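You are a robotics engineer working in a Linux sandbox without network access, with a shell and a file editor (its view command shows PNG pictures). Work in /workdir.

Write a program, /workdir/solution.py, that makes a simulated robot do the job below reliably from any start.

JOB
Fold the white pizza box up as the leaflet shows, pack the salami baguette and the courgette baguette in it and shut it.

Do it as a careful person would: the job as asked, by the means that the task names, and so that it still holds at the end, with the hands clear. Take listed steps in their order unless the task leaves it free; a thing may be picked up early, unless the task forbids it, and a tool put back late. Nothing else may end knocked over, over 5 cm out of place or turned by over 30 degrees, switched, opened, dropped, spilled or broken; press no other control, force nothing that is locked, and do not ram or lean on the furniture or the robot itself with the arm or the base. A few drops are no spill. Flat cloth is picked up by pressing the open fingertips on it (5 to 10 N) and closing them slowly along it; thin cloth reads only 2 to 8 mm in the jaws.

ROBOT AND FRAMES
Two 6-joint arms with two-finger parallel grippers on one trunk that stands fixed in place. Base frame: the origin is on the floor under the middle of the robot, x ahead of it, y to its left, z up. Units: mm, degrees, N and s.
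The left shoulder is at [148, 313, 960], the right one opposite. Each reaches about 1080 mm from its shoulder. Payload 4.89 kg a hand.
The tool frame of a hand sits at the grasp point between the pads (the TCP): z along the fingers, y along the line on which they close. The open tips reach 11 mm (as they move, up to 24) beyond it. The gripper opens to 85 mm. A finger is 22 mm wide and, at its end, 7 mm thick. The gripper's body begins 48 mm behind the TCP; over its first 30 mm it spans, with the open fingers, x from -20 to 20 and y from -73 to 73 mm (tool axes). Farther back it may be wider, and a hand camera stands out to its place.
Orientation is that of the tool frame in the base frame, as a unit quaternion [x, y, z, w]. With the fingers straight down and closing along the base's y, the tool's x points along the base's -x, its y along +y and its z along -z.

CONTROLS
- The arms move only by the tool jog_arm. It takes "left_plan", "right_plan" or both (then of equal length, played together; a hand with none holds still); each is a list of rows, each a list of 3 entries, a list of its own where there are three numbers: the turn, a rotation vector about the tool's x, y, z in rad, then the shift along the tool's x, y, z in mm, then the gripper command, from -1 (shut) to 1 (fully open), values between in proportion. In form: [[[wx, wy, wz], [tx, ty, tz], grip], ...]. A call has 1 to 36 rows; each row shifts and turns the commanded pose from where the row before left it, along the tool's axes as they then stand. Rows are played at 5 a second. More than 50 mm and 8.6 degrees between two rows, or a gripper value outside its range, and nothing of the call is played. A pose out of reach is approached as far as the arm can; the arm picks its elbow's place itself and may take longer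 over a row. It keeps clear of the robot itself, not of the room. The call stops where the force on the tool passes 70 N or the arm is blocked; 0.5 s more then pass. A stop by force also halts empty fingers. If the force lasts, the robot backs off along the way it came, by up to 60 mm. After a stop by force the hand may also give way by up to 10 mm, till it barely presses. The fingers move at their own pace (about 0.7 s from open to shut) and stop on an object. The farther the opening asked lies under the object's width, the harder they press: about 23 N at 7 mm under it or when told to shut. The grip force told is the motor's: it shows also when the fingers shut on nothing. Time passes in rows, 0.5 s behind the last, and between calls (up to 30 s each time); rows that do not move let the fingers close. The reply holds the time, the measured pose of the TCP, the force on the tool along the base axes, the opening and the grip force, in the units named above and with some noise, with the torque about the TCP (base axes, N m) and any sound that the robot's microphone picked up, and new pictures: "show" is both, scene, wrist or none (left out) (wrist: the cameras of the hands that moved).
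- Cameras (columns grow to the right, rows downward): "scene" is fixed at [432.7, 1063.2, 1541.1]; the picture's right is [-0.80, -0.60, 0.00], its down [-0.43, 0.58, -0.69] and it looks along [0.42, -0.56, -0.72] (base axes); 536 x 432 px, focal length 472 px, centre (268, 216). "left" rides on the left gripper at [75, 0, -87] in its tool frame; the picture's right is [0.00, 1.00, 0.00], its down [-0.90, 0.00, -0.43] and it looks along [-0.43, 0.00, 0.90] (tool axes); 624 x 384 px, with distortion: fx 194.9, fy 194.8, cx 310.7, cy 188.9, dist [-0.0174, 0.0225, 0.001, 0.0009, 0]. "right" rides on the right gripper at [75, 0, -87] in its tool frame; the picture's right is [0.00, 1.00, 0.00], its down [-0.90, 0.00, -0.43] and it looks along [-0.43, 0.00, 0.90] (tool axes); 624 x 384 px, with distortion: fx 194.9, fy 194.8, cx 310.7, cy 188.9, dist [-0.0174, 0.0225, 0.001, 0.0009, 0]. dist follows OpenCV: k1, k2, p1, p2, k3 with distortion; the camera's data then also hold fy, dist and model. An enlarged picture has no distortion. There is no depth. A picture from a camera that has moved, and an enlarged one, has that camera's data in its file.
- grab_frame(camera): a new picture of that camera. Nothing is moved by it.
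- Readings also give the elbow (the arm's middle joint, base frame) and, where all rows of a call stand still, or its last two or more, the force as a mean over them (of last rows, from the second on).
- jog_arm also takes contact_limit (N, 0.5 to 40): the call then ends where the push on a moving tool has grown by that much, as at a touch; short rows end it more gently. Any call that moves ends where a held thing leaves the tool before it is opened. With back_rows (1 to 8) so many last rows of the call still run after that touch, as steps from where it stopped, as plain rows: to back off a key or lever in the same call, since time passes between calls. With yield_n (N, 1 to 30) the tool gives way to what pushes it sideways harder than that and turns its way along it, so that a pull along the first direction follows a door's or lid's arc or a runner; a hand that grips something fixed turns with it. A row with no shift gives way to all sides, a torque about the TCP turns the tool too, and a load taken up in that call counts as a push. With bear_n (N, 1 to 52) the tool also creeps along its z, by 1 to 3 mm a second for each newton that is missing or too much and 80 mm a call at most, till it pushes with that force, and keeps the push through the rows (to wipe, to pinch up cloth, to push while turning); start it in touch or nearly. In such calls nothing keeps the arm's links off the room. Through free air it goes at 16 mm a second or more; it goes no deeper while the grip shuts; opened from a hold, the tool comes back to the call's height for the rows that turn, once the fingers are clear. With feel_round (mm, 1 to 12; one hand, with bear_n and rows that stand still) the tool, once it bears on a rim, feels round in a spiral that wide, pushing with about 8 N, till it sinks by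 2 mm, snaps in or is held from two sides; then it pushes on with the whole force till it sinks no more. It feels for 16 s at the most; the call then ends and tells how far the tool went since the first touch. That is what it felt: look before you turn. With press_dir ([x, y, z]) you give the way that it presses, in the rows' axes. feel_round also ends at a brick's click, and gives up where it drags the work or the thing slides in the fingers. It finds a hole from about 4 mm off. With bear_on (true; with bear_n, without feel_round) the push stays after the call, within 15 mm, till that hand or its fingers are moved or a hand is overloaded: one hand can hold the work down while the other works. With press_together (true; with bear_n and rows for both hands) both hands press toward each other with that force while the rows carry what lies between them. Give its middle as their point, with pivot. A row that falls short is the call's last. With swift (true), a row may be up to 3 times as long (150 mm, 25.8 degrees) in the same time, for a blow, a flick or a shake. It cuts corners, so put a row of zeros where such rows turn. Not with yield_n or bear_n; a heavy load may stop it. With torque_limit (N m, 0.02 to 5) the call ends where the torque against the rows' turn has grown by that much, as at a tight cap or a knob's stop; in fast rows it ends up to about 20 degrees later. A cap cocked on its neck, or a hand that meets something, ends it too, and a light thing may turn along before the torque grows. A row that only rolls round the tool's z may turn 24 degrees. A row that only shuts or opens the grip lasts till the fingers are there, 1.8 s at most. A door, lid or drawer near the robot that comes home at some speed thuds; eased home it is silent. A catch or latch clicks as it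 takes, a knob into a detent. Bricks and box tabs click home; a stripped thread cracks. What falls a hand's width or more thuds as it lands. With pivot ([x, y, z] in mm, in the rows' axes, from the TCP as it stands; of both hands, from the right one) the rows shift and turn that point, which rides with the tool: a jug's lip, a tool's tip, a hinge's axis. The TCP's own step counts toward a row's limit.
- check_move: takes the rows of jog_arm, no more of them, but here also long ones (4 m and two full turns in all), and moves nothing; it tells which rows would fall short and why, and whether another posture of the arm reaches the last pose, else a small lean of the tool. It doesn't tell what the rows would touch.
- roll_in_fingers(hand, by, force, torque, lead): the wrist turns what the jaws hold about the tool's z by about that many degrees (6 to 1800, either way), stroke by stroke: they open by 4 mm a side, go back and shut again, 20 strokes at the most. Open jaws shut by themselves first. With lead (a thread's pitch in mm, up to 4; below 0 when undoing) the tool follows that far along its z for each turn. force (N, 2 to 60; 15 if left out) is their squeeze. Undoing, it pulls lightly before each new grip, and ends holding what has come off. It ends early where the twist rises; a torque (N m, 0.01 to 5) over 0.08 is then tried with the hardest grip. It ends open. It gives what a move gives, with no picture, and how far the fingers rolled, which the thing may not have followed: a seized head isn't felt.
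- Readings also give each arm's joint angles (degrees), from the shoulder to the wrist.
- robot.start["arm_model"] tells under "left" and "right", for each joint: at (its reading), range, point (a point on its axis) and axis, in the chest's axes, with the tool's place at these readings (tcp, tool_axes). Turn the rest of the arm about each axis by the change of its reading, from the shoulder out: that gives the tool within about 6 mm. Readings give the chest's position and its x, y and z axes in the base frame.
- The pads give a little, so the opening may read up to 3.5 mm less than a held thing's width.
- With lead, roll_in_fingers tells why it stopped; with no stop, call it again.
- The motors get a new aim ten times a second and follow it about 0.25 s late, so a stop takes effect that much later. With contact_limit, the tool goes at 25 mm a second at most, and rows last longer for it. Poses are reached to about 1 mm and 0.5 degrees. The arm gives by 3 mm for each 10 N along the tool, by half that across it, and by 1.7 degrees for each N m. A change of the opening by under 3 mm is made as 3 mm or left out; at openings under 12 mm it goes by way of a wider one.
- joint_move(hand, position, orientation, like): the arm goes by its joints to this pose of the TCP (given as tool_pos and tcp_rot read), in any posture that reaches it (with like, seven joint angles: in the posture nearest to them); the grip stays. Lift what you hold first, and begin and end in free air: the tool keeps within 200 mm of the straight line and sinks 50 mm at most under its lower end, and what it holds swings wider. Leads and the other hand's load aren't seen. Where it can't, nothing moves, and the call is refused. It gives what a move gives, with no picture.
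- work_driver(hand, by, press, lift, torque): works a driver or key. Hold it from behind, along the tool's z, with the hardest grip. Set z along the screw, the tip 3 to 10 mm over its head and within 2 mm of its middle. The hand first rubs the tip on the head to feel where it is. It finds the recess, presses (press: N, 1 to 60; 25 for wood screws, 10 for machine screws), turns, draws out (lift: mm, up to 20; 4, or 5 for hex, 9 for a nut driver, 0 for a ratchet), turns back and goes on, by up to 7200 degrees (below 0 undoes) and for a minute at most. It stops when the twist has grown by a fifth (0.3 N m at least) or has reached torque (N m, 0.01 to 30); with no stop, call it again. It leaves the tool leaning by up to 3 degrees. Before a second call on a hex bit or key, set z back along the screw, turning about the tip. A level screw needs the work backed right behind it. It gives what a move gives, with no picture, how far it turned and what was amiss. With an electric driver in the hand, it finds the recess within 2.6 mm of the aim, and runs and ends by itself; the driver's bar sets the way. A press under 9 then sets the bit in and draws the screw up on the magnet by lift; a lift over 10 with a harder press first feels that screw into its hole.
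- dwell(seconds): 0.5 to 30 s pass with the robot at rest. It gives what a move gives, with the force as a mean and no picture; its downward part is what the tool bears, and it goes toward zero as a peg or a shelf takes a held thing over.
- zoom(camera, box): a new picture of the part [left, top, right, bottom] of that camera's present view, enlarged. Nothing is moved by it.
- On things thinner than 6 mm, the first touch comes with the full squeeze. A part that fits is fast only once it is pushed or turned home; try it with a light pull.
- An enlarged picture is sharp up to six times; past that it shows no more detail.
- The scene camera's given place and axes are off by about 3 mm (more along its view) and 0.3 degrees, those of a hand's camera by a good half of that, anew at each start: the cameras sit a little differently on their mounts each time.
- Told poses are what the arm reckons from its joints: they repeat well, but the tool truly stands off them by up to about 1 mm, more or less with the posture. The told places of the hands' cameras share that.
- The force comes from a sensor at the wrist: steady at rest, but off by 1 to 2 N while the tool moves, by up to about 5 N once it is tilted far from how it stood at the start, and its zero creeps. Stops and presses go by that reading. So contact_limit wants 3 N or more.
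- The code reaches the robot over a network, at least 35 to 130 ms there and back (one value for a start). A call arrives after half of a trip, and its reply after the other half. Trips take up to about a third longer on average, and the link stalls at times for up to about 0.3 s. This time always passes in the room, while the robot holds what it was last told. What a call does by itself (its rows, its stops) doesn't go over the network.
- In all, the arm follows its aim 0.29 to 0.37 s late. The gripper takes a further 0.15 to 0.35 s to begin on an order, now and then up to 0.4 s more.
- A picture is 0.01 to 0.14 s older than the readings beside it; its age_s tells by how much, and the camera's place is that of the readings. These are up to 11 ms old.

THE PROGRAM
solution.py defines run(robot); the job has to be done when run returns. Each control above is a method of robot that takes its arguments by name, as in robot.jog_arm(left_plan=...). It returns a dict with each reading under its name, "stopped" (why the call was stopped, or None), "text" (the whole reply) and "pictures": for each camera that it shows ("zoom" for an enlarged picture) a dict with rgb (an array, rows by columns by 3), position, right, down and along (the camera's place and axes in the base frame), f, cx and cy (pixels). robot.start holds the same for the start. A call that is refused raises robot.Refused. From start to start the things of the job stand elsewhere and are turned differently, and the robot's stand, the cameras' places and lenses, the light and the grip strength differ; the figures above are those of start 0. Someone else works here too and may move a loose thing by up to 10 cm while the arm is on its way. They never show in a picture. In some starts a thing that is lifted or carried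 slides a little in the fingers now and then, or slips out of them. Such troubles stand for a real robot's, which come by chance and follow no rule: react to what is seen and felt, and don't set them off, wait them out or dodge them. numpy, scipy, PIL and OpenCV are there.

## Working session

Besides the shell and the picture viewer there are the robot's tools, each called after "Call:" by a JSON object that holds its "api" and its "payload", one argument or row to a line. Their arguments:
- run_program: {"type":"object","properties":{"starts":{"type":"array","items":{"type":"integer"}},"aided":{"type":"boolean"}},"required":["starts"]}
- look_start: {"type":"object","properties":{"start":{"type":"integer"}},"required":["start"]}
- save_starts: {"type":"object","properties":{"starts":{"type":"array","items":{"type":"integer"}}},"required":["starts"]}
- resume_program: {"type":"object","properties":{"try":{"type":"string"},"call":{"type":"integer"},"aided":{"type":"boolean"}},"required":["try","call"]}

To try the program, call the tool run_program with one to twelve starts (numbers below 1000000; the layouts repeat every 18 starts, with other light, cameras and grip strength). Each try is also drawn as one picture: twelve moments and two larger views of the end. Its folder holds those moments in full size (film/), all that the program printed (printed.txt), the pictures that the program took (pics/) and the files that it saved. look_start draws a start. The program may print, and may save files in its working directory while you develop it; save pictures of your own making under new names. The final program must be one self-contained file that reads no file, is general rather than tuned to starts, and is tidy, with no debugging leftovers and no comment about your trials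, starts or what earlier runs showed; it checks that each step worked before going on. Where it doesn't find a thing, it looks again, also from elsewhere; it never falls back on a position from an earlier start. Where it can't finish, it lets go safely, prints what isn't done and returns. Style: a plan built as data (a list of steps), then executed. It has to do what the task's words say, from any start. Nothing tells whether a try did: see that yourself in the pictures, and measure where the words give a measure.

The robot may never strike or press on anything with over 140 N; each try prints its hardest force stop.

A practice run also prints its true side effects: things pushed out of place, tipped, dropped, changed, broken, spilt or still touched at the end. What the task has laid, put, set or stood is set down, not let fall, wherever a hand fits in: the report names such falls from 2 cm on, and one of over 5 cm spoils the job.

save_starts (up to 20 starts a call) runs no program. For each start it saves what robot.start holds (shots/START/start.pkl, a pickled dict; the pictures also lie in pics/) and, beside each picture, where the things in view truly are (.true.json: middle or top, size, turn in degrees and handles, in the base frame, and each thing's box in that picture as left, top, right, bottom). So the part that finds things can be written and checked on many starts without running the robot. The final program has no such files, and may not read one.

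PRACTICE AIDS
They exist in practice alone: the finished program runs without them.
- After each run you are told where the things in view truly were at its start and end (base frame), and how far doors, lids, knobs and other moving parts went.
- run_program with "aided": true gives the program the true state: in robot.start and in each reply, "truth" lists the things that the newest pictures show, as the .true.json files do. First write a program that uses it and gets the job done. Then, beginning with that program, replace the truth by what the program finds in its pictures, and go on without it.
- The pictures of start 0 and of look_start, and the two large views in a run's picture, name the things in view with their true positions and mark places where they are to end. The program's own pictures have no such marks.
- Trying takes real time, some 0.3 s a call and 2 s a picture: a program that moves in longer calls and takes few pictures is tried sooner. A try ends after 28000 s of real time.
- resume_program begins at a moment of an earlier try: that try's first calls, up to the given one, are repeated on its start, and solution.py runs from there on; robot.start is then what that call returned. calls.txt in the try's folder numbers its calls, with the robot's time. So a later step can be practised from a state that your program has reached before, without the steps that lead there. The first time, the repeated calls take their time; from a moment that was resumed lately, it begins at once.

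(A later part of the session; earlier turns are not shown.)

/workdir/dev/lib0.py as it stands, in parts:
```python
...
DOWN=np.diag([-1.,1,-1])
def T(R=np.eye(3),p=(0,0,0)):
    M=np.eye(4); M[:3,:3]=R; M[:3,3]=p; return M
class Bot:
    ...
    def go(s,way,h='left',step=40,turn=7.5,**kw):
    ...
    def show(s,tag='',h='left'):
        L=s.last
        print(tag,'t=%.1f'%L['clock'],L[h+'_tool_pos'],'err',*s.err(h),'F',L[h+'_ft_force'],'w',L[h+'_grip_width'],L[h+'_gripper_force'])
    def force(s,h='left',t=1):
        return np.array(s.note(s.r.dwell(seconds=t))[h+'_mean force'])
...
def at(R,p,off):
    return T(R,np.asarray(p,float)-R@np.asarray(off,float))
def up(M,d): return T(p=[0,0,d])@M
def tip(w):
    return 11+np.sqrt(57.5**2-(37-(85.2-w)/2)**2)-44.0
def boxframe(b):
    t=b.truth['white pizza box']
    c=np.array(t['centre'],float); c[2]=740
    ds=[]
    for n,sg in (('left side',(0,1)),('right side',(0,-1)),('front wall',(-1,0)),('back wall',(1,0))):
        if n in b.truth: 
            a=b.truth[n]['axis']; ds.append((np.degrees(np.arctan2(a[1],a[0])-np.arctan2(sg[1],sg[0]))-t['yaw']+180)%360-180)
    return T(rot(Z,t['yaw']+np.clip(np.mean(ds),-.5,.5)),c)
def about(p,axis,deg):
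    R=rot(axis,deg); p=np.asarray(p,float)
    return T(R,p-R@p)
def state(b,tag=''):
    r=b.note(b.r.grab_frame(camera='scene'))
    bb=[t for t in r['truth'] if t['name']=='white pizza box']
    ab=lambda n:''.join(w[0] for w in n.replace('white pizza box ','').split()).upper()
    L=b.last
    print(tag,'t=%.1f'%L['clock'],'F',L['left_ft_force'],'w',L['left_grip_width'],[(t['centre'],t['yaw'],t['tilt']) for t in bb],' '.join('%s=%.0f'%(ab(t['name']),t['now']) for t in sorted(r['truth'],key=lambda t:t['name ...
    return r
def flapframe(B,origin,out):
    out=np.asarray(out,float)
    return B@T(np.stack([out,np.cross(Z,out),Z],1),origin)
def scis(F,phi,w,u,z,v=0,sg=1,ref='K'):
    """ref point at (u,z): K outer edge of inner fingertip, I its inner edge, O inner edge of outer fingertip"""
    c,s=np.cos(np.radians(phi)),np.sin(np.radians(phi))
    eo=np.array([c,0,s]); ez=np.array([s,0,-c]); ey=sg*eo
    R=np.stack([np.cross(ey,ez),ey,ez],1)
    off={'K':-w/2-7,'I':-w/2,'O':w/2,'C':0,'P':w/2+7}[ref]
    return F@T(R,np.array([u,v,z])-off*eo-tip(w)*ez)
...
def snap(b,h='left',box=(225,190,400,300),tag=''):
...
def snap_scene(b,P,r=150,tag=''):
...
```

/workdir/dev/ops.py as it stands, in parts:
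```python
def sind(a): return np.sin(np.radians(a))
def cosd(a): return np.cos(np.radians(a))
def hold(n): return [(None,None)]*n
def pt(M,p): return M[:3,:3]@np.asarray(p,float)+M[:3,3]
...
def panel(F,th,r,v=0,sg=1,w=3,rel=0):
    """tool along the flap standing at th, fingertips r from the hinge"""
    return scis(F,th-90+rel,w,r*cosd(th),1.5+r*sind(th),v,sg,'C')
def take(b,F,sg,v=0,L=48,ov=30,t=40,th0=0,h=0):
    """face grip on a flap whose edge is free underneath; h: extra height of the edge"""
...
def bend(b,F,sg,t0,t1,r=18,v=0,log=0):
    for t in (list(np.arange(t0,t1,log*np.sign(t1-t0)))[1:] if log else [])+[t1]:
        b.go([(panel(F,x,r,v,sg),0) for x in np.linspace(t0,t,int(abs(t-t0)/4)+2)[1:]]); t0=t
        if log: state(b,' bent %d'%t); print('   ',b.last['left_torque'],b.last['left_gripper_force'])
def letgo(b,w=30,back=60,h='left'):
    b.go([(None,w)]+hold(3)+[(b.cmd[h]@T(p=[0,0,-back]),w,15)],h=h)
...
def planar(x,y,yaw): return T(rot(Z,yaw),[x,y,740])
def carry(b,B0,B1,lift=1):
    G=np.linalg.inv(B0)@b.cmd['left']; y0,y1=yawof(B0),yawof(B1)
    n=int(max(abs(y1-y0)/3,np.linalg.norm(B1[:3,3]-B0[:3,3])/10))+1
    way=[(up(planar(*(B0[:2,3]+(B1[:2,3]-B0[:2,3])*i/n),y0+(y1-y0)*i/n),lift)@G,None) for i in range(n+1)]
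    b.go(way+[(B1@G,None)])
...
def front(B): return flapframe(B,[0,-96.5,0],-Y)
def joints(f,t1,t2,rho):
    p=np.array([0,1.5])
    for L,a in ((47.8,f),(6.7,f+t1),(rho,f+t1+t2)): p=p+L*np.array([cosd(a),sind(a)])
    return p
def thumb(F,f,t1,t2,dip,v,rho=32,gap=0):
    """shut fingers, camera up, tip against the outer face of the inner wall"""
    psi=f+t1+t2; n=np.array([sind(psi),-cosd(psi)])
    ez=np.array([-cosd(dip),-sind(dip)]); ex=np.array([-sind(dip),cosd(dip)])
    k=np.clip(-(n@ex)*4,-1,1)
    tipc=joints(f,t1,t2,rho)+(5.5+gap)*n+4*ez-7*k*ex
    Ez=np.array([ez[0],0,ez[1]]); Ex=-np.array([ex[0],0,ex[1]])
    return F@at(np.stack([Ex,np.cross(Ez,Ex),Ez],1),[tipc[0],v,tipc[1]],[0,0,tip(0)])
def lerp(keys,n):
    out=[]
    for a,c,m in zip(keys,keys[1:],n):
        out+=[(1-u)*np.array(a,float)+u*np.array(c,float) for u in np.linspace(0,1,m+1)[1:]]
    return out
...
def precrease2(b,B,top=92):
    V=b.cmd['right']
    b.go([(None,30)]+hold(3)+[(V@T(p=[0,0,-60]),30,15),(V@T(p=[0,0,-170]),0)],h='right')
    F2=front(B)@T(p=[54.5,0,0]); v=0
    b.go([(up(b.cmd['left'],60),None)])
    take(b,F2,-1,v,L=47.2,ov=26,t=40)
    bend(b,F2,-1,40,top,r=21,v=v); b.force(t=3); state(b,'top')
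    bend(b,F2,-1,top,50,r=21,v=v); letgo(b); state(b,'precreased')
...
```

View /workdir/runs/027_start15/shots.png

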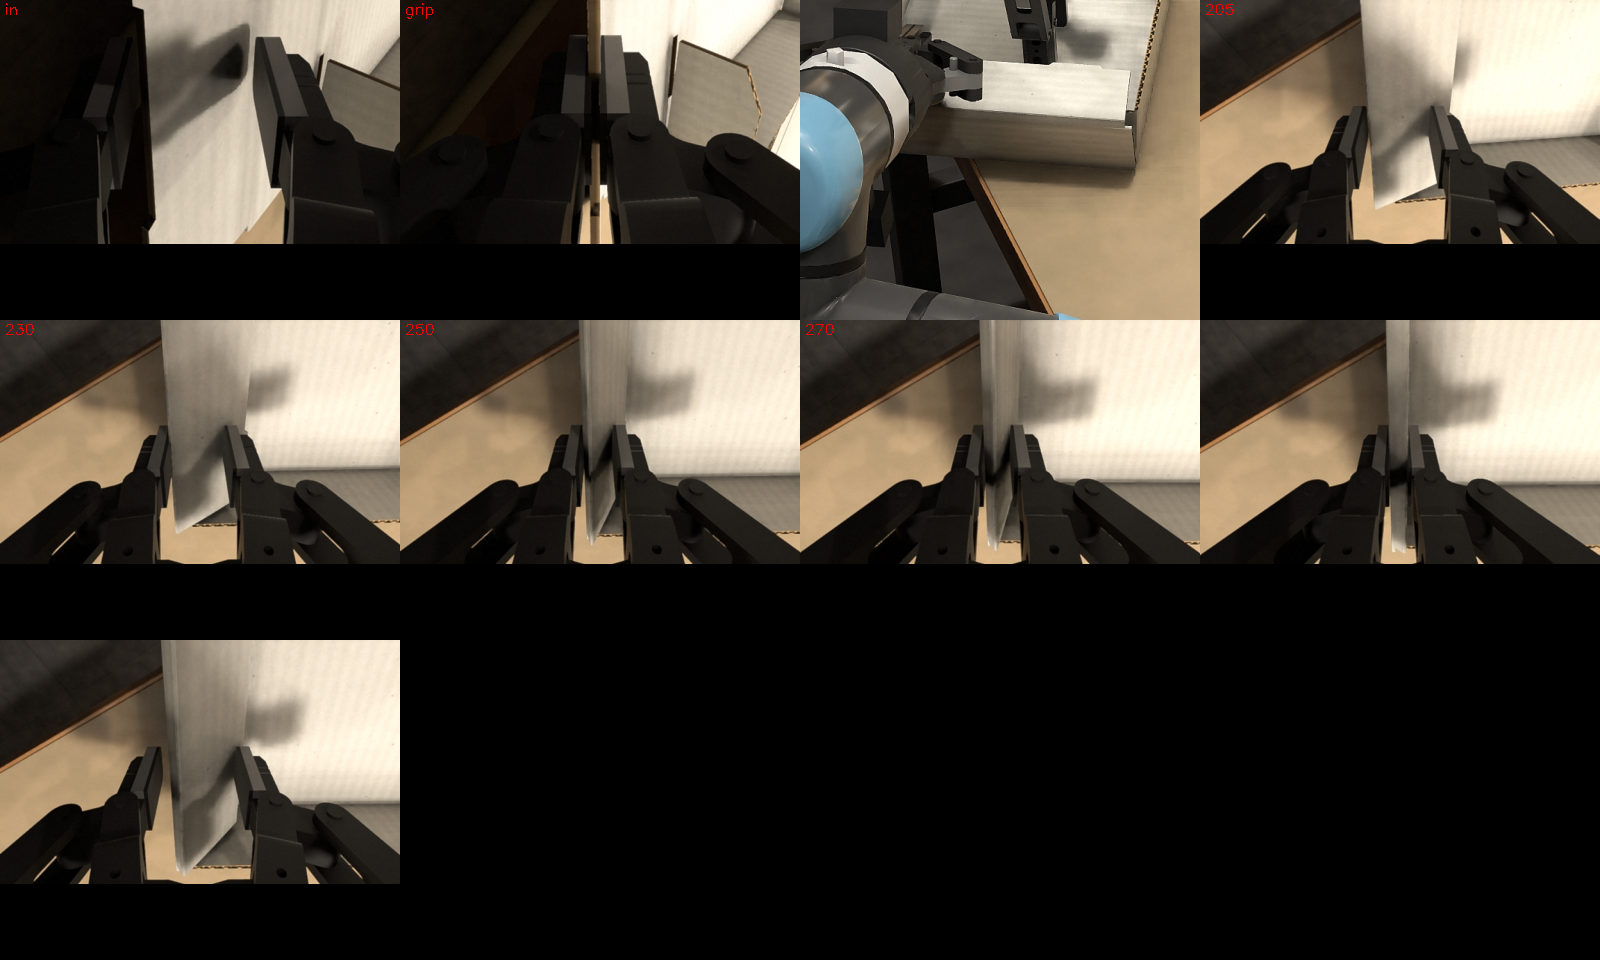

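```bash
cd /workdir; cat >> dev/ops.py <<'EOF'
def roll4(b,B,rho=22):
    F=front(B)
    R=B[:3,:3]@DOWN
    P=at(R,pt(B,[15,20,3]),[0,0,tip(40)])
    b.go([(up(b.cmd['left'],60),40),(up(P,110),40),(up(P,4),40),(up(P,-6),40,3)]); b.show('press')
    v=-55
    K=[(0,0,48,0),(25,6,60,0),(55,8,68,0),(93,10,76,15),(94,13,82,26)]
    S=thumb(F,*K[0],v,gap=6,rho=rho)
    b.go([(S@T(p=[0,0,-60]),0),(S,0,15)],h='right')
    for a,c,n in zip(K,K[1:],(8,8,10,4)):
        b.go([(thumb(F,*k,v,rho=rho),0) for k in lerp([a,c],[n])],h='right'); state(b,str(c)); b.show('','right')
    snap_scene(b,F[:3,3],130)
    b.go([(up(P,100),40,20)]); state(b,'left off')
    w=48; v=35
    M=scis(F,-12,w,-34,59,v,-1,'I')
    b.go([(up(M,50),w),(M,w,10),(up(M,-5),w,3)]); b.show('handover'); state(b,'handover')
    b.go([(up(b.cmd['right'],20)@T(p=[0,0,-20]),0,5)],h='right'); state(b,'right off')
def tuck3(b,B,v=35):
    F=front(B)
    def P(psi,rho=33):
        t1=np.interp(psi,[235,260,270],[13,50,60]); p=joints(90,t1,psi-90-t1,rho)+1.5*np.array([sind(psi),-cosd(psi)])
        phi=np.interp(psi,[180,225],[-12,0])
        w=np.interp(psi,[180,205],[8,0])+(1.5-p[0])/cosd(phi)
        return scis(F,phi,w,p[0],p[1],v,-1,'I'),w
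    for a,c in ((186,205),(205,230),(230,250),(250,270)):
        b.go([P(x) for x in np.linspace(a,c,6)[1:]]+hold(2)); state(b,'tuck %d'%c)
    b.go(hold(4)); state(b,'closed'); b.show()
    S=thumb(F,90,90,0,26,-55,rho=-3)
    b.go([(up(S,15),0,10),(up(S,6),0,5)],h='right'); b.show('above','right'); snap_scene(b,F[:3,3],100)
    for d in (0,5,10,15,20):
        r=b.go([(up(S,-d),0,2)]+hold(2),h='right'); state(b,'press %d'%d); b.show('','right'); print(r['text'][-200:] if d==20 else '')
    snap_scene(b,F[:3,3],100)
    b.go([(up(S,15),0,5)],h='right'); state(b,'right up')
    b.go([(None,40)]+hold(4)); state(b,'open'); snap(b,box=(200,120,424,320))
    b.force(t=10); state(b,'later')
EOF
cat > dev/e20.py <<'EOF'
def run(robot):
    b=Bot(robot); state(b,'start')
    precrease2(b,boxframe(b))
    B=boxframe(b)
    roll4(b,B)
    tuck3(b,B)
EOF
cat dev/lib0.py dev/ops.py dev/e20.py > solution.py
```

```text
(no output)
```

Call:
{"api": "resume_program", "payload": {
  "try": "025_start15",
  "call": 140,
  "aided": true
}}

```text
start 15: the program ran to its end; ended at 531 s after 62 calls; force stops 0; side effects: snack box inner is still touched; picture: runs/028_start15/film.png
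truly, at the start (base frame, mm): white pizza box middle [757.0, 511.0, 741.0], turned -10.0 degrees; salami baguette middle [891.0, 214.0, 763.0], turned 115.0 degrees; white pizza box inside top [757.0, 513.0, 743.0], turned -10.0 degrees; courgette baguette middle [804.0, 182.0, 763.0], turned 107.0 degrees; white pizza box left side middle [643.0, 531.0, 741.0], turned to 0.0 degrees (shut 90.0, open 0.0); white pizza box left front ear middle [622.0, 411.0, 741.0], turned to -0.0 degrees (shut 90.0, open 0.0); white pizza box left back ear middle [664.0, 650.0, 741.0], turned to 0.0 degrees (shut 90.0, open 0.0); white pizza box front wall middle [736.0, 392.0, 741.0], turned to -0.0 degrees (shut 90.0, open 0.0); white pizza box back wall middle [778.0, 630.0, 741.0], turned to -0.0 degrees (shut 90.0, open 0.0); white pizza box wall top middle [731.0, 365.0, 741.0], turned to -0.0 degrees (shut 90.0, open 0.0); white pizza box left lid wing middle [694.0, 766.0, 741.0], turned to 0.0 degrees (shut 90.0, open 0.0); white pizza box inner wall middle [727.0, 339.0, 741.0], turned to 0.0 degrees (shut 90.0, open 0.0); white pizza box lid middle [798.0, 744.0, 741.0], turned to 0.0 degrees (shut 90.0, open 0.0)
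truly, at the end (base frame, mm): white pizza box middle [659.0, 519.0, 741.0], turned -30.0 degrees; salami baguette middle [891.0, 214.0, 763.0], turned 115.0 degrees; white pizza box inside top [659.0, 521.0, 743.0], turned -30.0 degrees; courgette baguette middle [804.0, 182.0, 763.0], turned 107.0 degrees; white pizza box inner wall middle [619.0, 450.0, 777.0], turned to 98.9 degrees (shut 90.0, open 0.0); white pizza box wall top middle [610.0, 434.0, 792.0], turned to 42.7 degrees (shut 90.0, open 0.0); white pizza box right front ear middle [667.0, 406.0, 767.0], turned to 89.2 degrees (shut 90.0, open 0.0); white pizza box front wall middle [610.0, 434.0, 766.0], turned to 86.2 degrees (shut 90.0, open 0.0); white pizza box left front ear middle [558.0, 469.0, 766.0], turned to 89.6 degrees (shut 90.0, open 0.0); white pizza box right side middle [739.0, 473.0, 766.0], turned to 88.0 degrees (shut 90.0, open 0.0); white pizza box left side middle [579.0, 565.0, 766.0], turned to 88.6 degrees (shut 90.0, open 0.0); white pizza box right back ear middle [761.0, 568.0, 766.0], turned to 90.3 degrees (shut 90.0, open 0.0); white pizza box left back ear middle [648.0, 632.0, 766.0], turned to 90.4 degrees (shut 90.0, open 0.0); white pizza box back wall middle [718.0, 624.0, 741.0], turned to -0.0 degrees (shut 90.0, open 0.0); serving board middle [848.0, 198.0, 746.0], turned 110.0 degrees; white pizza box lid middle [776.0, 724.0, 741.0], turned to 0.0 degrees (shut 90.0, open 0.0)
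truly, parts that move: white pizza box left side turns from 90 (shut) to 0 (open) degrees: 0 at the start, 0 to 89.5 on the way, 88.6 at the end; white pizza box left front ear turns from 90 (shut) to 0 (open) degrees: -0 at the start, -0 to 90.7 on the way, 89.6 at the end; white pizza box left back ear turns from 90 (shut) to 0 (open) degrees: 0 at the start, 0 to 90.6 on the way, 90.4 at the end; white pizza box front wall turns from 90 (shut) to 0 (open) degrees: -0 at the start, -0.1 to 90.6 on the way, 86.2 at the end; white pizza box back wall turns from 90 (shut) to 0 (open) degrees: -0 at the start, -2.4 to -0 on the way, -0 at the end; white pizza box wall top turns from 90 (shut) to 0 (open) degrees: -0 at the start, -0.3 to 62.1 on the way, 42.7 at the end; white pizza box left lid wing turns from 90 (shut) to 0 (open) degrees: 0 at the start, 0 to 1.1 on the way, 1.1 at the end; white pizza box inner wall turns from 90 (shut) to 0 (open) degrees: 0 at the start, -0.5 to 134.8 on the way, 98.9 at the end
RBE=90 RFE=90 RS=88 WT=10
tuck 250 t=497.0 F [1.9, 3.3, 8.2] w 19.1 [([662.0, 528.0, 742.0], -30.0, 0)] FW=90 IW=135 LBE=90 LFE=90 LS=89 RBE=90 RFE=90 RS=88 WT=16
tuck 270 t=500.1 F [1.7, 3.8, 11.2] w 13.1 [([661.0, 526.0, 743.0], -30.0, 1)] BW=-1 FW=91 IW=128 LBE=90 LFE=90 LS=89 RBE=90 RFE=90 RS=89 WT=41
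closed t=501.9 F [1.7, 1.8, 9.5] w 12.0 [([661.0, 526.0, 742.0], -30.0, 1)] BW=-1 FW=91 IW=125 LBE=90 LFE=90 LS=89 RBE=90 RFE=90 RS=89 WT=47
 t=501.9 [646.2, 429.1, 788.4] err [0.8, -0.2, 4.3] [-0.2, -0.2, 0.0] F [1.7, 1.8, 9.5] w 12.0 15.0
above t=503.7 [560.4, 460.4, 816.7] err [0.4, -0.8, 0.7] [-0.0, -0.3, -0.1] F [-2.3, -0.3, -0.3] w 0.0 31.6
press 0 t=505.9 F [1.5, 0.3, 8.3] w 10.3 [([661.0, 526.0, 742.0], -30.0, 0)] FW=90 IW=122 LBE=90 LFE=90 LS=90 RBE=90 RFE=90 RS=89 WT=54
 t=505.9 [560.2, 460.5, 812.9] err [0.2, -0.7, 2.9] [-0.1, -0.5, -0.1] F [-1.8, -0.1, 2.5] w 0.0 28.5

press 5 t=507.9 F [1.7, 0.0, 7.2] w 9.9 [([661.0, 526.0, 742.0], -30.0, 0)] FW=90 IW=120 LBE=90 LFE=90 LS=90 RBE=90 RFE=90 RS=90 WT=57
 t=507.9 [560.2, 460.6, 812.3] err [0.2, -0.6, 7.3] [-0.0, -0.9, -0.2] F [-2.3, -0.6, 9.4] w 0.0 29.0

press 10 t=510.6 F [1.5, -0.8, -0.2] w 11.3 [([665.0, 526.0, 751.0], -30.0, 9)] BW=-2 FW=90 IW=119 LBE=90 LFE=90 LS=89 L=-2 RBE=90 RFE=90 RS=88 WT=61
 t=510.6 [558.9, 461.6, 807.2] err [-1.1, 0.4, 7.2] [-0.2, -0.9, -0.2] F [-4.5, 0.8, 9.4] w 0.0 30.9

press 15 t=512.6 F [0.1, -0.9, -0.4] w 11.3 [([664.0, 526.0, 752.0], -29.0, 9)] BW=-2 FW=90 IW=119 LBE=90 LFE=90 LS=89 L=-2 RBE=90 RFE=90 RS=88 WT=61
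 t=512.6 [558.9, 461.8, 806.2] err [-1.1, 0.6, 11.2] [-0.2, -1.5, -0.2] F [-4.6, 2.1, 15.2] w 0.0 29.1

press 20 t=514.6 F [-0.8, 0.2, 0.3] w 11.3 [([664.0, 527.0, 752.0], -29.0, 10)] BW=-2 FW=90 IW=118 LBE=90 LFE=90 LS=89 L=-2 RBE=90 RFE=90 RS=88 WT=62
 t=514.6 [558.6, 461.9, 805.6] err [-1.4, 0.7, 15.6] [-0.2, -1.8, -0.3] F [-5.5, 2.1, 21.3] w 0.0 29.6
319.1, -91.9, 1037.0]
right joints allow a turn about the tool's z of: [180.0, -170.0]
chest position: [-0.7, -0.1, 959.9]
chest axes: [[1.0, 0.0, 0.0005], [0.0, 1.0, 0.0003], [-0.0005, -0.0003, 1.0]]
right up t=517.4 F [1.0, 1.0, -0.4] w 9.7 [([663.0, 526.0, 748.0], -29.0, 5)] FW=90 IW=119 LBE=90 LFE=90 LS=89 L=-1 RBE=90 RFE=90 RS=88 WT=60
open t=519.9 F [1.3, 1.1, 0.9] w 40.5 [([659.0, 519.0, 741.0], -30.0, 0)] FW=86 IW=99 LBE=90 LFE=90 LS=89 RBE=90 RFE=89 RS=88 WT=43
later t=531.1 F [1.3, 1.0, 0.7] w 40.5 [([659.0, 519.0, 741.0], -30.0, 0)] FW=86 IW=99 LBE=90 LFE=90 LS=89 RBE=90 RFE=89 RS=88 WT=43
```

```bash
cd /workdir; sed -n 5,24p runs/028_start15/printed.txt | cut -c1-200
```

```text
press t=466.1 [684.1, 539.1, 765.4] err [0.2, 1.1, 5.7] [-0.1, -0.1, 0.2] F [-2.2, 0.4, 11.2] w 40.5 2.1
(25, 6, 60, 0) t=472.6 F [-1.3, 1.9, 11.2] w 40.5 [([661.0, 528.0, 741.0], -30.0, 0)] FW=19 IW=66 LBE=90 LFE=90 LS=88 RBE=90 RFE=90 RS=88 WT=9
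 t=472.6 [528.7, 405.6, 787.6] err [-0.3, -0.7, -0.1] [-0.2, -0.2, 0.1] F [-5.0, -2.7, -2.1] w 0.0 28.6
(55, 8, 68, 0) t=475.1 F [-1.0, 1.9, 10.8] w 40.5 [([661.0, 528.0, 741.0], -30.0, 0)] FW=53 IW=68 LBE=90 LFE=90 LS=88 RBE=90 RFE=90 RS=88 WT=9
 t=475.1 [545.3, 435.0, 814.6] err [-0.4, -0.9, 0.8] [-0.1, -0.3, 0.1] F [-4.0, -3.6, 0.6] w 0.0 28.9
(93, 10, 76, 15) t=478.1 F [-0.9, 2.2, 10.9] w 40.5 [([661.0, 528.0, 741.0], -30.0, 0)] FW=90 IW=74 LBE=90 LFE=90 LS=88 RBE=90 RFE=90 RS=88 WT=11
 t=478.1 [569.0, 477.5, 815.1] err [-0.6, -0.7, 1.5] [-0.1, -0.3, 0.1] F [-2.8, -3.0, 3.0] w 0.0 28.4
(94, 13, 82, 26) t=479.8 F [-0.6, 2.2, 10.7] w 40.5 [([661.0, 528.0, 741.0], -30.0, 0)] FW=90 IW=82 LBE=90 LFE=90 LS=88 RBE=90 RFE=90 RS=88 WT=12
 t=479.8 [571.0, 481.5, 814.9] err [-0.9, -0.7, 2.2] [-0.0, -0.3, -0.1] F [-3.4, -1.5, 3.1] w 0.0 28.9
left off t=482.4 F [0.8, 0.8, -0.7] w 40.0 [([661.0, 528.0, 742.0], -30.0, 1)] FW=90 IW=83 LBE=90 LFE=90 LS=88 RBE=90 RFE=90 RS=88 WT=12
handover t=485.5 [646.2, 432.0, 810.8] err [-0.7, -0.0, 0.8] [-0.2, 0.1, 0.1] F [0.4, 0.1, -0.2] w 48.8 0.0
handover t=485.5 F [0.4, 0.1, -0.2] w 48.8 [([661.0, 528.0, 742.0], -30.0, 1)] FW=90 IW=84 LBE=90 LFE=90 LS=88 RBE=90 RFE=90 RS=88 WT=12
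right off t=487.9 F [0.4, 0.2, 2.5] w 49.2 [([661.0, 528.0, 742.0], -30.0, 0)] FW=90 IW=82 LBE=90 LFE=90 LS=88 RBE=90 RFE=90 RS=88 WT=11
tuck 205 t=490.2 F [0.7, 1.0, 2.5] w 34.5 [([663.0, 530.0, 741.0], -30.0, 0)] FW=87 IW=102 LBE=90 LFE=90 LS=88 RBE=90 RFE=90 RS=88 WT=12
STOPPED stopped in row 6 (left hand): the held thing left the tool; the commanded pose is now the 
tuck 230 t=493.9 F [0.5, 2.4, 3.8] w 23.9 [([663.0, 530.0, 742.0], -30.0, 0)] FW=89 IW=129 LBE=90 LFE=90 LS=88 RBE=90 RFE=90 RS=88 WT=10
tuck 250 t=497.0 F [1.9, 3.3, 8.2] w 19.1 [([662.0, 528.0, 742.0], -30.0, 0)] FW=90 IW=135 LBE=90 LFE=90 LS=89 RBE=90 RFE=90 RS=88 WT=16
tuck 270 t=500.1 F [1.7, 3.8, 11.2] w 13.1 [([661.0, 526.0, 743.0], -30.0, 1)] BW=-1 FW=91 IW=128 LBE=90 LFE=90 LS=89 RBE=90 RFE=90 RS=89 WT=41
closed t=501.9 F [1.7, 1.8, 9.5] w 12.0 [([661.0, 526.0, 742.0], -30.0, 1)] BW=-1 FW=91 IW=125 LBE=90 LFE=90 LS=89 RBE=90 RFE=90 RS=89 WT=47
 t=501.9 [646.2, 429.1, 788.4] err [0.8, -0.2, 4.3] [-0.2, -0.2, 0.0] F [1.7, 1.8, 9.5] w 12.0 15.0
```

```bash
cd /workdir; grep -n "" runs/028_start15/calls.txt | sed -n '168,192p' | cut -c1-150
```

```text
168:168 485.5 s jog_arm
169:169 485.6 s grab_frame
170:170 487.9 s jog_arm
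171:171 488.0 s grab_frame
172:172 490.2 s jog_arm
173:173 490.5 s grab_frame
174:174 492.6 s jog_arm
175:175 493.9 s jog_arm
176:176 494.0 s grab_frame
177:177 497.0 s jog_arm
178:178 497.1 s grab_frame
179:179 500.1 s jog_arm
180:180 500.3 s grab_frame
181:181 501.9 s jog_arm
182:182 502.0 s grab_frame
183:183 503.7 s jog_arm
184:184 503.8 s zoom
185:185 505.9 s jog_arm
186:186 506.0 s grab_frame
187:187 507.9 s jog_arm
188:188 508.0 s grab_frame
189:189 510.6 s jog_arm
190:190 510.7 s grab_frame
191:191 512.6 s jog_arm
192:192 512.7 s grab_frame
```

```bash
cd /workdir; cat > dev/e21.py <<'EOF'
def run(robot):
    b=Bot(robot); b.grip['left']=8.8; b.grip['right']=0; state(b,'start')
    B=boxframe(b); d=T(p=B[:3,0]*55)
    b.go([(d@b.cmd['left'],8.8,10)]+hold(1)); state(b,'shifted')
    B=boxframe(b); F=front(B)
    S=thumb(F,90,90,0,26,-50,rho=-3)
    b.go([(up(S,15),0,10),(up(S,6),0,5)],h='right'); b.show('above','right'); snap_scene(b,F[:3,3],100)
    for d in (0,5,10,15,20,25,30):
        r=b.go([(up(S,-d),0,2)]+hold(2),h='right'); state(b,'press %d'%d); b.show('','right')
    snap_scene(b,F[:3,3],100)
    b.go([(up(S,15),0,5)],h='right'); state(b,'right up')
    b.go([(None,40)]+hold(4)); state(b,'open'); snap(b,box=(200,120,424,320))
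    b.force(t=10); state(b,'later')
EOF
cat dev/lib0.py dev/ops.py dev/e21.py > solution.py
```

```text
(no output)
```

Call:
{"api": "resume_program", "payload": {
  "try": "028_start15",
  "call": 182,
  "aided": true
}}

```text
start 15: the program ran to its end; ended at 541 s after 28 calls; force stops 1, the hardest at 72 N; side effects: none; picture: runs/029_start15/film.png
truly, at the start (base frame, mm): white pizza box middle [757.0, 511.0, 741.0], turned -10.0 degrees; salami baguette middle [891.0, 214.0, 763.0], turned 115.0 degrees; white pizza box inside top [757.0, 513.0, 743.0], turned -10.0 degrees; courgette baguette middle [804.0, 182.0, 763.0], turned 107.0 degrees; white pizza box left side middle [643.0, 531.0, 741.0], turned to 0.0 degrees (shut 90.0, open 0.0); white pizza box left front ear middle [622.0, 411.0, 741.0], turned to -0.0 degrees (shut 90.0, open 0.0); white pizza box left back ear middle [664.0, 650.0, 741.0], turned to 0.0 degrees (shut 90.0, open 0.0); white pizza box front wall middle [736.0, 392.0, 741.0], turned to -0.0 degrees (shut 90.0, open 0.0); white pizza box back wall middle [778.0, 630.0, 741.0], turned to -0.0 degrees (shut 90.0, open 0.0); white pizza box wall top middle [731.0, 365.0, 741.0], turned to -0.0 degrees (shut 90.0, open 0.0); white pizza box left lid wing middle [694.0, 766.0, 741.0], turned to 0.0 degrees (shut 90.0, open 0.0); white pizza box inner wall middle [727.0, 339.0, 741.0], turned to 0.0 degrees (shut 90.0, open 0.0); white pizza box lid middle [798.0, 744.0, 741.0], turned to 0.0 degrees (shut 90.0, open 0.0)
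truly, at the end (base frame, mm): white pizza box middle [708.0, 499.0, 741.0], turned -29.0 degrees; salami baguette middle [891.0, 214.0, 763.0], turned 115.0 degrees; white pizza box inside top [709.0, 500.0, 743.0], turned -29.0 degrees; courgette baguette middle [804.0, 182.0, 763.0], turned 107.0 degrees; white pizza box right front ear middle [717.0, 387.0, 766.0], turned to 89.6 degrees (shut 90.0, open 0.0); white pizza box wall top middle [662.0, 418.0, 789.0], turned to 93.3 degrees (shut 90.0, open 0.0); white pizza box front wall middle [661.0, 415.0, 766.0], turned to 89.4 degrees (shut 90.0, open 0.0); white pizza box inner wall middle [664.0, 421.0, 765.0], turned to 85.8 degrees (shut 90.0, open 0.0); white pizza box left front ear middle [608.0, 448.0, 766.0], turned to 89.6 degrees (shut 90.0, open 0.0); white pizza box right side middle [788.0, 454.0, 766.0], turned to 89.8 degrees (shut 90.0, open 0.0); white pizza box left side middle [629.0, 544.0, 766.0], turned to 89.8 degrees (shut 90.0, open 0.0); white pizza box right back ear middle [810.0, 548.0, 766.0], turned to 90.3 degrees (shut 90.0, open 0.0); white pizza box left back ear middle [698.0, 612.0, 766.0], turned to 90.4 degrees (shut 90.0, open 0.0); white pizza box back wall middle [768.0, 604.0, 741.0], turned to -0.0 degrees (shut 90.0, open 0.0); serving board middle [848.0, 198.0, 746.0], turned 110.0 degrees; white pizza box lid middle [825.0, 705.0, 741.0], turned to -0.0 degrees (shut 90.0, open 0.0)
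truly, parts that move: white pizza box left side turns from 90 (shut) to 0 (open) degrees: 0 at the start, 0 to 89.8 on the way, 89.8 at the end; white pizza box left front ear turns from 90 (shut) to 0 (open) degrees: -0 at the start, -0 to 90.7 on the way, 89.6 at the end; white pizza box left back ear turns from 90 (shut) to 0 (open) degrees: 0 at the start, 0 to 90.6 on the way, 90.4 at the end; white pizza box front wall turns from 90 (shut) to 0 (open) degrees: -0 at the start, -0.1 to 90.6 on the way, 89.4 at the end; white pizza box back wall turns from 90 (shut) to 0 (open) degrees: -0 at the start, -0.9 to -0 on the way, -0 at the end; white pizza box wall top turns from 90 (shut) to 0 (open) degrees: -0 at the start, -0.3 to 94.9 on the way, 93.3 at the end; white pizza box left lid wing turns from 90 (shut) to 0 (open) degrees: 0 at the start, 0 to 1.1 on the way, 1.1 at the end; white pizza box inner wall turns from 90 (shut) to 0 (open) degrees: 0 at the start, -0.5 to 134.8 on the way, 85.8 at the end
9 WT=56
 t=509.9 [611.5, 431.2, 813.1] err [0.0, 0.7, 3.1] [0.1, -0.2, -0.2] F [-1.3, 1.1, 3.9] w 0.0 28.8
press 5 t=511.9 F [-1.3, 1.2, 5.1] w 9.9 [([708.0, 499.0, 742.0], -29.0, 0)] FW=90 IW=120 LBE=90 LFE=90 LS=90 RBE=90 RFE=90 RS=90 WT=58
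 t=511.9 [611.6, 431.4, 812.6] err [0.1, 0.9, 7.6] [0.1, -0.6, -0.3] F [-2.3, -0.8, 9.9] w 0.0 29.1
STOPPED stopped in row 5 (left hand): the held thing left the tool; the commanded pose is now the 
press 10 t=515.9 F [1.9, 1.7, -0.9] w 9.2 [([708.0, 499.0, 742.0], -29.0, 0)] FW=90 IW=116 LBE=90 LFE=90 LS=89 RBE=90 RFE=90 RS=88 WT=64
 t=515.9 [611.8, 431.2, 811.3] err [0.3, 0.7, 11.3] [-0.0, -1.5, -0.1] F [-2.1, 0.6, 19.1] w 0.0 29.4
press 15 t=517.9 F [2.3, 1.7, -0.7] w 9.7 [([708.0, 499.0, 742.0], -30.0, 0)] FW=90 IW=107 LBE=90 LFE=90 LS=89 RBE=90 RFE=90 RS=88 WT=73
 t=517.9 [611.7, 431.1, 810.6] err [0.2, 0.6, 15.6] [-0.1, -2.0, -0.1] F [-1.6, 1.5, 24.3] w 0.0 28.6
NOTE heard click, click
press 20 t=519.9 F [1.9, 1.4, -1.0] w 9.7 [([708.0, 499.0, 742.0], -30.0, 0)] FW=90 IW=100 LBE=90 LFE=90 LS=89 RBE=90 RFE=90 RS=89 WT=80
 t=519.9 [611.6, 431.2, 809.5] err [0.1, 0.7, 19.5] [0.0, -2.5, -0.2] F [-2.5, 0.6, 31.2] w 0.0 29.3
SHORT ([0.2, 0.8, 23.6], [0.0, -2.8, -0.2]) t_gripper_force: 29.2
right_joint angles: [46.3, 79.9, 0.0, 44.6, 190.7, 76.8, -5.9]
right_elbow: [344.1, -113.0, 1034.0]
right joints allow a turn about the tool's z of: [180.0, -160.0]
chest position: [-0.6, -0.4, 960.0]
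chest axes: [[1.0, 0.0, 0.0007], [0.0, 1.0, 0.0005], [-0.0007, -0.0005, 1.0]]
press 25 t=521.8 F [2.8, 2.0, -0.7] w 9.7 [([708.0, 499.0, 742.0], -30.0, 0)] FW=90 IW=93 LBE=90 LFE=90 LS=89 RBE=90 RFE=90 RS=89 WT=88
 t=521.8 [611.7, 431.3, 808.6] err [0.0, 0.0, 0.0] [-0.0, -0.0, -0.0] F [-2.2, 1.2, 36.4] w 0.0 29.2
STOPPED stopped in row 14 (right hand): the force on the tool passed its limit at 72 N (the readin
press 30 t=525.4 F [-0.4, 0.8, 0.4] w 9.7 [([709.0, 499.0, 741.0], -29.0, 0)] FW=90 IW=86 LBE=90 LFE=90 LS=90 RBE=90 RFE=90 RS=90 WT=95
 t=525.4 [612.2, 431.4, 807.9] err [0.0, 0.0, 0.0] [0.0, -0.0, 0.0] F [-2.8, -0.6, 4.6] w 0.0 29.6
right up t=527.4 F [1.6, 1.0, 2.6] w 9.7 [([709.0, 499.0, 742.0], -29.0, 0)] FW=90 IW=86 LBE=90 LFE=90 LS=90 RBE=90 RFE=90 RS=90 WT=95
open t=529.8 F [0.5, 0.8, -0.5] w 40.0 [([708.0, 499.0, 741.0], -29.0, 0)] FW=89 IW=86 LBE=90 LFE=90 LS=90 RBE=90 RFE=90 RS=90 WT=93
later t=541.0 F [0.5, 0.7, -0.3] w 40.0 [([708.0, 499.0, 741.0], -29.0, 0)] FW=89 IW=86 LBE=90 LFE=90 LS=90 RBE=90 RFE=90 RS=90 WT=93
```

```bash
cd /workdir; sed -n 1,8p runs/029_start15/printed.txt | cut -c1-200
```

```text
start t=502.0 F [1.4, 1.8, 8.9] w 11.5 [([661.0, 526.0, 742.0], -30.0, 1)] BW=-1 FW=91 IW=125 LBE=90 LFE=90 LS=89 RBE=90 RFE=90 RS=89 WT=48
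shifted t=505.1 F [-2.0, 2.2, 6.6] w 10.8 [([708.0, 500.0, 742.0], -29.0, 0)] FW=90 IW=122 LBE=90 LFE=90 LS=89 RBE=90 RFE=90 RS=89 WT=53
above t=507.9 [611.2, 430.6, 815.9] err [-0.3, 0.1, -0.1] [0.2, 0.2, -0.1] F [-2.2, -0.3, -0.4] w 0.0 31.5
press 0 t=509.9 F [-1.6, 1.4, 6.0] w 10.3 [([708.0, 499.0, 742.0], -29.0, 0)] FW=90 IW=121 LBE=90 LFE=90 LS=89 RBE=90 RFE=90 RS=89 WT=56
 t=509.9 [611.5, 431.2, 813.1] err [0.0, 0.7, 3.1] [0.1, -0.2, -0.2] F [-1.3, 1.1, 3.9] w 0.0 28.8
press 5 t=511.9 F [-1.3, 1.2, 5.1] w 9.9 [([708.0, 499.0, 742.0], -29.0, 0)] FW=90 IW=120 LBE=90 LFE=90 LS=90 RBE=90 RFE=90 RS=90 WT=58
 t=511.9 [611.6, 431.4, 812.6] err [0.1, 0.9, 7.6] [0.1, -0.6, -0.3] F [-2.3, -0.8, 9.9] w 0.0 29.1
STOPPED stopped in row 5 (left hand): the held thing left the tool; the commanded pose is now the 
```

```bash
cd /workdir; python3 - <<'EOF'
import json,glob,numpy as np,collections
acc=collections.defaultdict(list)
for f in sorted(glob.glob('shots/*/pics/*.true.json')):
    d=json.load(open(f)); th={t['name']:t for t in d['things']}
    if 'white pizza box' not in th: continue
    b=th['white pizza box']
    ys=[]
    for n,t in th.items():
        if 'axis' in t and n.endswith(('front wall','back wall','lid','wall top','inner wall')):
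            a=t['axis']; ys.append(((np.degrees(np.arctan2(a[1],a[0]))-b['yaw']+90)%180-90))
    y=np.radians(b['yaw']+(np.mean(ys) if ys else 0)); R=np.array([[np.cos(y),np.sin(y)],[-np.sin(y),np.cos(y)]])
    for n,t in th.items():
        if n.startswith('white') and 'centre' in t:
            acc[n].append(list(R@(np.array(t['centre'][:2])-b['centre'][:2])))
            last=t
            if len(acc[n])==1: print(t)
for n,v in acc.items(): print(n,len(v),np.round(np.mean(v,0),2))
EOF
```

```text
{'name': 'white pizza box', 'centre': [843.0, 476.0, 741.0], 'size': [183.0, 193.0, 3.0], 'yaw': 8.0, 'tilt': 0, 'foot_top_z': [740.0, 743.0], 'box': [231, 238, 302, 296]}
{'name': 'white pizza box left back ear', 'centre': [711.0, 578.0, 741.0], 'handles': [[718.0, 600.0, 741.0]], 'moves': 'turns', 'axis': [0.99, 0.15, 0.0], 'pivot': [715.0, 551.0, 741.0], 'now': 0.0, 'shut_open': [90.0, 0.0], 'box': [284, 220, 311, 237]}
{'name': 'white pizza box left lid wing', 'centre': [703.0, 697.0, 741.0], 'handles': [[689.0, 706.0, 741.0]], 'moves': 'turns', 'axis': [-0.15, 0.99, 0.0], 'pivot': [722.0, 697.0, 741.0], 'now': 0.0, 'shut_open': [90.0, 0.0], 'box': [313, 214, 385, 237]}
{'name': 'white pizza box left side', 'centre': [729.0, 459.0, 741.0], 'moves': 'turns', 'axis': [-0.15, 0.99, 0.0], 'pivot': [753.0, 463.0, 741.0], 'now': 0.0, 'shut_open': [90.0, 0.0], 'box': [206, 221, 288, 243]}
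{'name': 'white pizza box lid', 'centre': [808.0, 710.0, 741.0], 'moves': 'turns', 'axis': [0.99, 0.15, 0.0], 'pivot': [822.0, 619.0, 741.0], 'now': 0.0, 'shut_open': [90.0, 0.0], 'box': [310, 227, 387, 287]}
{'name': 'white pizza box back wall', 'centre': [825.0, 595.0, 741.0], 'moves': 'turns', 'axis': [0.99, 0.15, 0.0], 'pivot': [829.0, 572.0, 741.0], 'now': -0.0, 'shut_open': [90.0, 0.0], 'box': [289, 235, 320, 290]}
{'name': 'white pizza box left front ear', 'centre': [597.0, 437.0, 741.0], 'handles': [[598.0, 412.0, 741.0]], 'moves': 'turns', 'axis': [-0.94, 0.35, 0.0], 'pivot': [607.0, 464.0, 741.0], 'now': -0.0, 'shut_open': [90.0, 0.0], 'box': [285, 203, 314, 222]}
{'name': 'white pizza box wall top', 'centre': [696.0, 372.0, 741.0], 'moves': 'turns', 'axis': [-0.94, 0.35, 0.0], 'pivot': [697.0, 375.0, 741.0], 'now': -0.0, 'shut_open': [90.0, 0.0], 'box': [266, 217, 287, 267]}
{'name': 'white pizza box inner wall', 'centre': [686.0, 347.0, 741.0], 'handles': [[681.0, 332.0, 741.0]], 'moves': 'turns', 'axis': [-0.94, 0.35, 0.0], 'pivot': [695.0, 369.0, 741.0], 'now': 0.0, 'shut_open': [90.0, 0.0], 'box': [250, 212, 285, 267]}
{'name': 'white pizza box front wall', 'centre': [706.0, 398.0, 741.0], 'moves': 'turns', 'axis': [-0.94, 0.35, 0.0], 'pivot': [714.0, 420.0, 741.0], 'now': -0.0, 'shut_open': [90.0, 0.0], 'box': [268, 215, 306, 273]}
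{'name': 'white pizza box right front ear', 'centre': [806.0, 322.0, 741.0], 'handles': [[791.0, 304.0, 741.0]], 'moves': 'turns', 'axis': [-0.88, 0.47, 0.0], 'pivot': [820.0, 348.0, 741.0], 'now': -0.0, 'shut_open': [90.0, 0.0], 'box': [257, 252, 283, 271]}
{'name': 'white pizza box lid flap', 'centre': [672.0, 874.0, 741.0], 'handles': [[669.0, 886.0, 741.0]], 'moves': 'turns', 'axis': [0.97, 0.25, 0.0], 'pivot': [677.0, 855.0, 741.0], 'now': 0.0, 'shut_open': [90.0, 0.0], 'box': [398, 201, 417, 234]}
white pizza box 54 [0. 0.]
white pizza box left back ear 51 [-115.28  120.43]
white pizza box left lid wing 30 [-105.19  239.93]
white pizza box left side 54 [-115.52    0.18]
white pizza box lid 24 [  0.72 236.56]
white pizza box back wall 36 [  0.23 120.69]
white pizza box left front ear 48 [-115.44 -122.2 ]
white pizza box wall top 30 [  -0.15 -148.09]
white pizza box inner wall 30 [  -0.18 -175.07]
white pizza box front wall 42 [-6.0000e-02 -1.2072e+02]
white pizza box right front ear 6 [ 115.97 -122.72]
white pizza box lid flap 3 [  0.83 347.8 ]
```

View /tmp/blank.png

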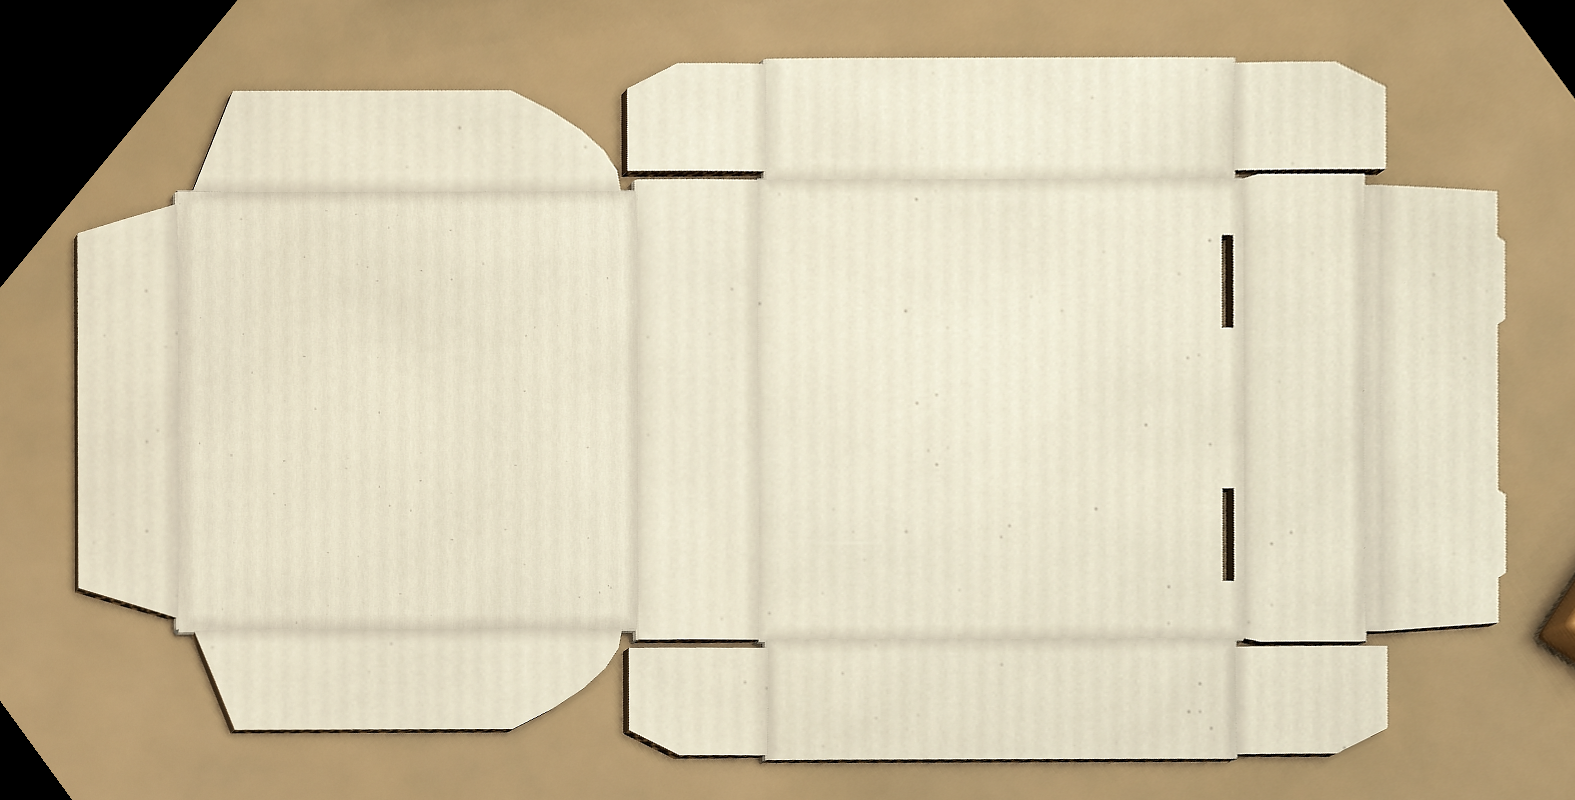

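```bash
cd /workdir; sed -i 's/if np.linalg.norm(s.pose(h)\[:3,3\]-s.cmd\[h\]\[:3,3\])>20: print(.SHORT.,s.err(h),r\[.text.\]\[-300:\]); s.cmd\[h\]=s.pose(h)/if np.linalg.norm(s.pose(h)[:3,3]-s.cmd[h][:3,3])>32: print("SHORT",s.err(h),s.last[h+"_joint angles"]); s.cmd[h]=s.pose(h); break/' dev/lib0.py; grep -n SHORT dev/lib0.py
cat >> dev/ops.py <<'EOF'
def lidframe(B,a,l=0): return B@about([0,96.5,1.5],X,a)@about([0,145,1.5],X,l)
def wing(Lf,x,y=250): return flapframe(Lf,[87.6*x,y,0],X*x)
def flap(Lf): return flapframe(Lf,[0,328,0],Y)
def seat(b):
    B=boxframe(b); d=T(p=B[:3,0]*55)
    b.go([(d@b.cmd['left'],8.8,10)]+hold(1)); state(b,'shifted')
    B=boxframe(b); F=front(B)
    S=thumb(F,90,90,0,26,-50,rho=-1)
    b.go([(up(S,15),0,10),(up(S,6),0,5),(up(S,-28),0,2)]+hold(2),h='right'); state(b,'pressed'); b.show('','right')
    b.go([(up(S,15),0,5),(up(S,30)@T(p=[0,0,-150]),0,30)],h='right'); state(b,'right up')
def clamp(B,dip=45):
    ez=np.array([0,cosd(dip),-sind(dip)]); ex=np.array([0,-sind(dip),-cosd(dip)])
    return B@at(np.stack([ex,np.cross(ez,ex),ez],1),[-91.5,-47,32],[0,0,tip(3)])
def press_flat(b,F,sg,t0,t1,r,wait,v=0,w=40,give=3):
    def P(t,phi,w,dz=0): return scis(F,phi,w,r*cosd(t)+1.5*sind(t),1.5+r*sind(t)-1.5*cosd(t)-dz,v,sg,'O')
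    way=[]
    for k in np.linspace(0,1,11)[1:]:
        ww=3+(w-3)*min(1,1.6*k); way.append((P(t0,(t0-90)*(1-k),ww,give*k),ww))
    b.go(way+hold(1)); state(b,' upright'); b.show()
    b.go([(P(t,0,w,give),w) for t in np.linspace(t0,t1,6)[1:]]); b.force(t=wait); state(b,' top'); b.show(); snap(b,box=(200,120,424,320))
    b.go([(P(t,0,w),w) for t in np.linspace(t1,115,8)[1:]]); state(b,' back')
EOF
cat > dev/e22.py <<'EOF'
def run(robot):
    b=Bot(robot); b.grip['left']=8.8; b.grip['right']=0; state(b,'start')
    seat(b)
    b.go([(up(b.cmd['left'],1),0)]+hold(3))
    B1=planar(672,450,0); carry(b,boxframe(b),B1); letgo(b); state(b,'carried')
    b.go([(up(b.cmd['left'],80),None)])
    B=boxframe(b); C=clamp(B)
    b.go([(up(b.cmd['left'],0)@T(p=[0,0,0]),None),(T(p=[-60,200,0])@b.cmd['left'],None)])
    b.go([(up(C,60)@T(p=[0,0,-40]),30),(up(C,30),30),(C,30,10),(C,0)]+hold(4),h='right'); b.show('clamp','right'); state(b,'clamped')
    sg=1; r=21
    take(b,wing(B,-1),sg,0,L=39,ov=39-r,t=40)
    for a0,a1 in ((0,30),(30,60),(60,88)):
        b.go([(panel(wing(lidframe(B,a,min(a/2,8)),-1),40,r,0,sg),0) for a in np.linspace(a0,a1,8)[1:]]); state(b,'lid %d'%a1); b.show(); b.show('','right')
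    snap_scene(b,B[:3,3],300)
    for a0,a1 in ((88,45),(45,0)):
        b.go([(panel(wing(lidframe(B,a,np.interp(a,[0,15,45,88],[0,-5,0,8])),-1),40,r,0,sg),0) for a in np.linspace(a0,a1,10)[1:]]); state(b,'lid %d'%a1); b.show(); b.show('','right')
    F=wing(B,-1)
    bend(b,F,sg,40,136,r=r); state(b,'bent'); b.show()
    press_flat(b,F,sg,136,160,r,12)
    b.go([(T(p=[-15,0,5])@b.cmd['left'],None,5),(T(p=[-25,0,200])@b.cmd['left'],None,15)]); state(b,'free')
    snap_scene(b,B[:3,3],300)
EOF
cat dev/lib0.py dev/ops.py dev/e22.py > solution.py
```

```text
54:            if np.linalg.norm(s.pose(h)[:3,3]-s.cmd[h][:3,3])>32: print("SHORT",s.err(h),s.last[h+"_joint angles"]); s.cmd[h]=s.pose(h); break
```

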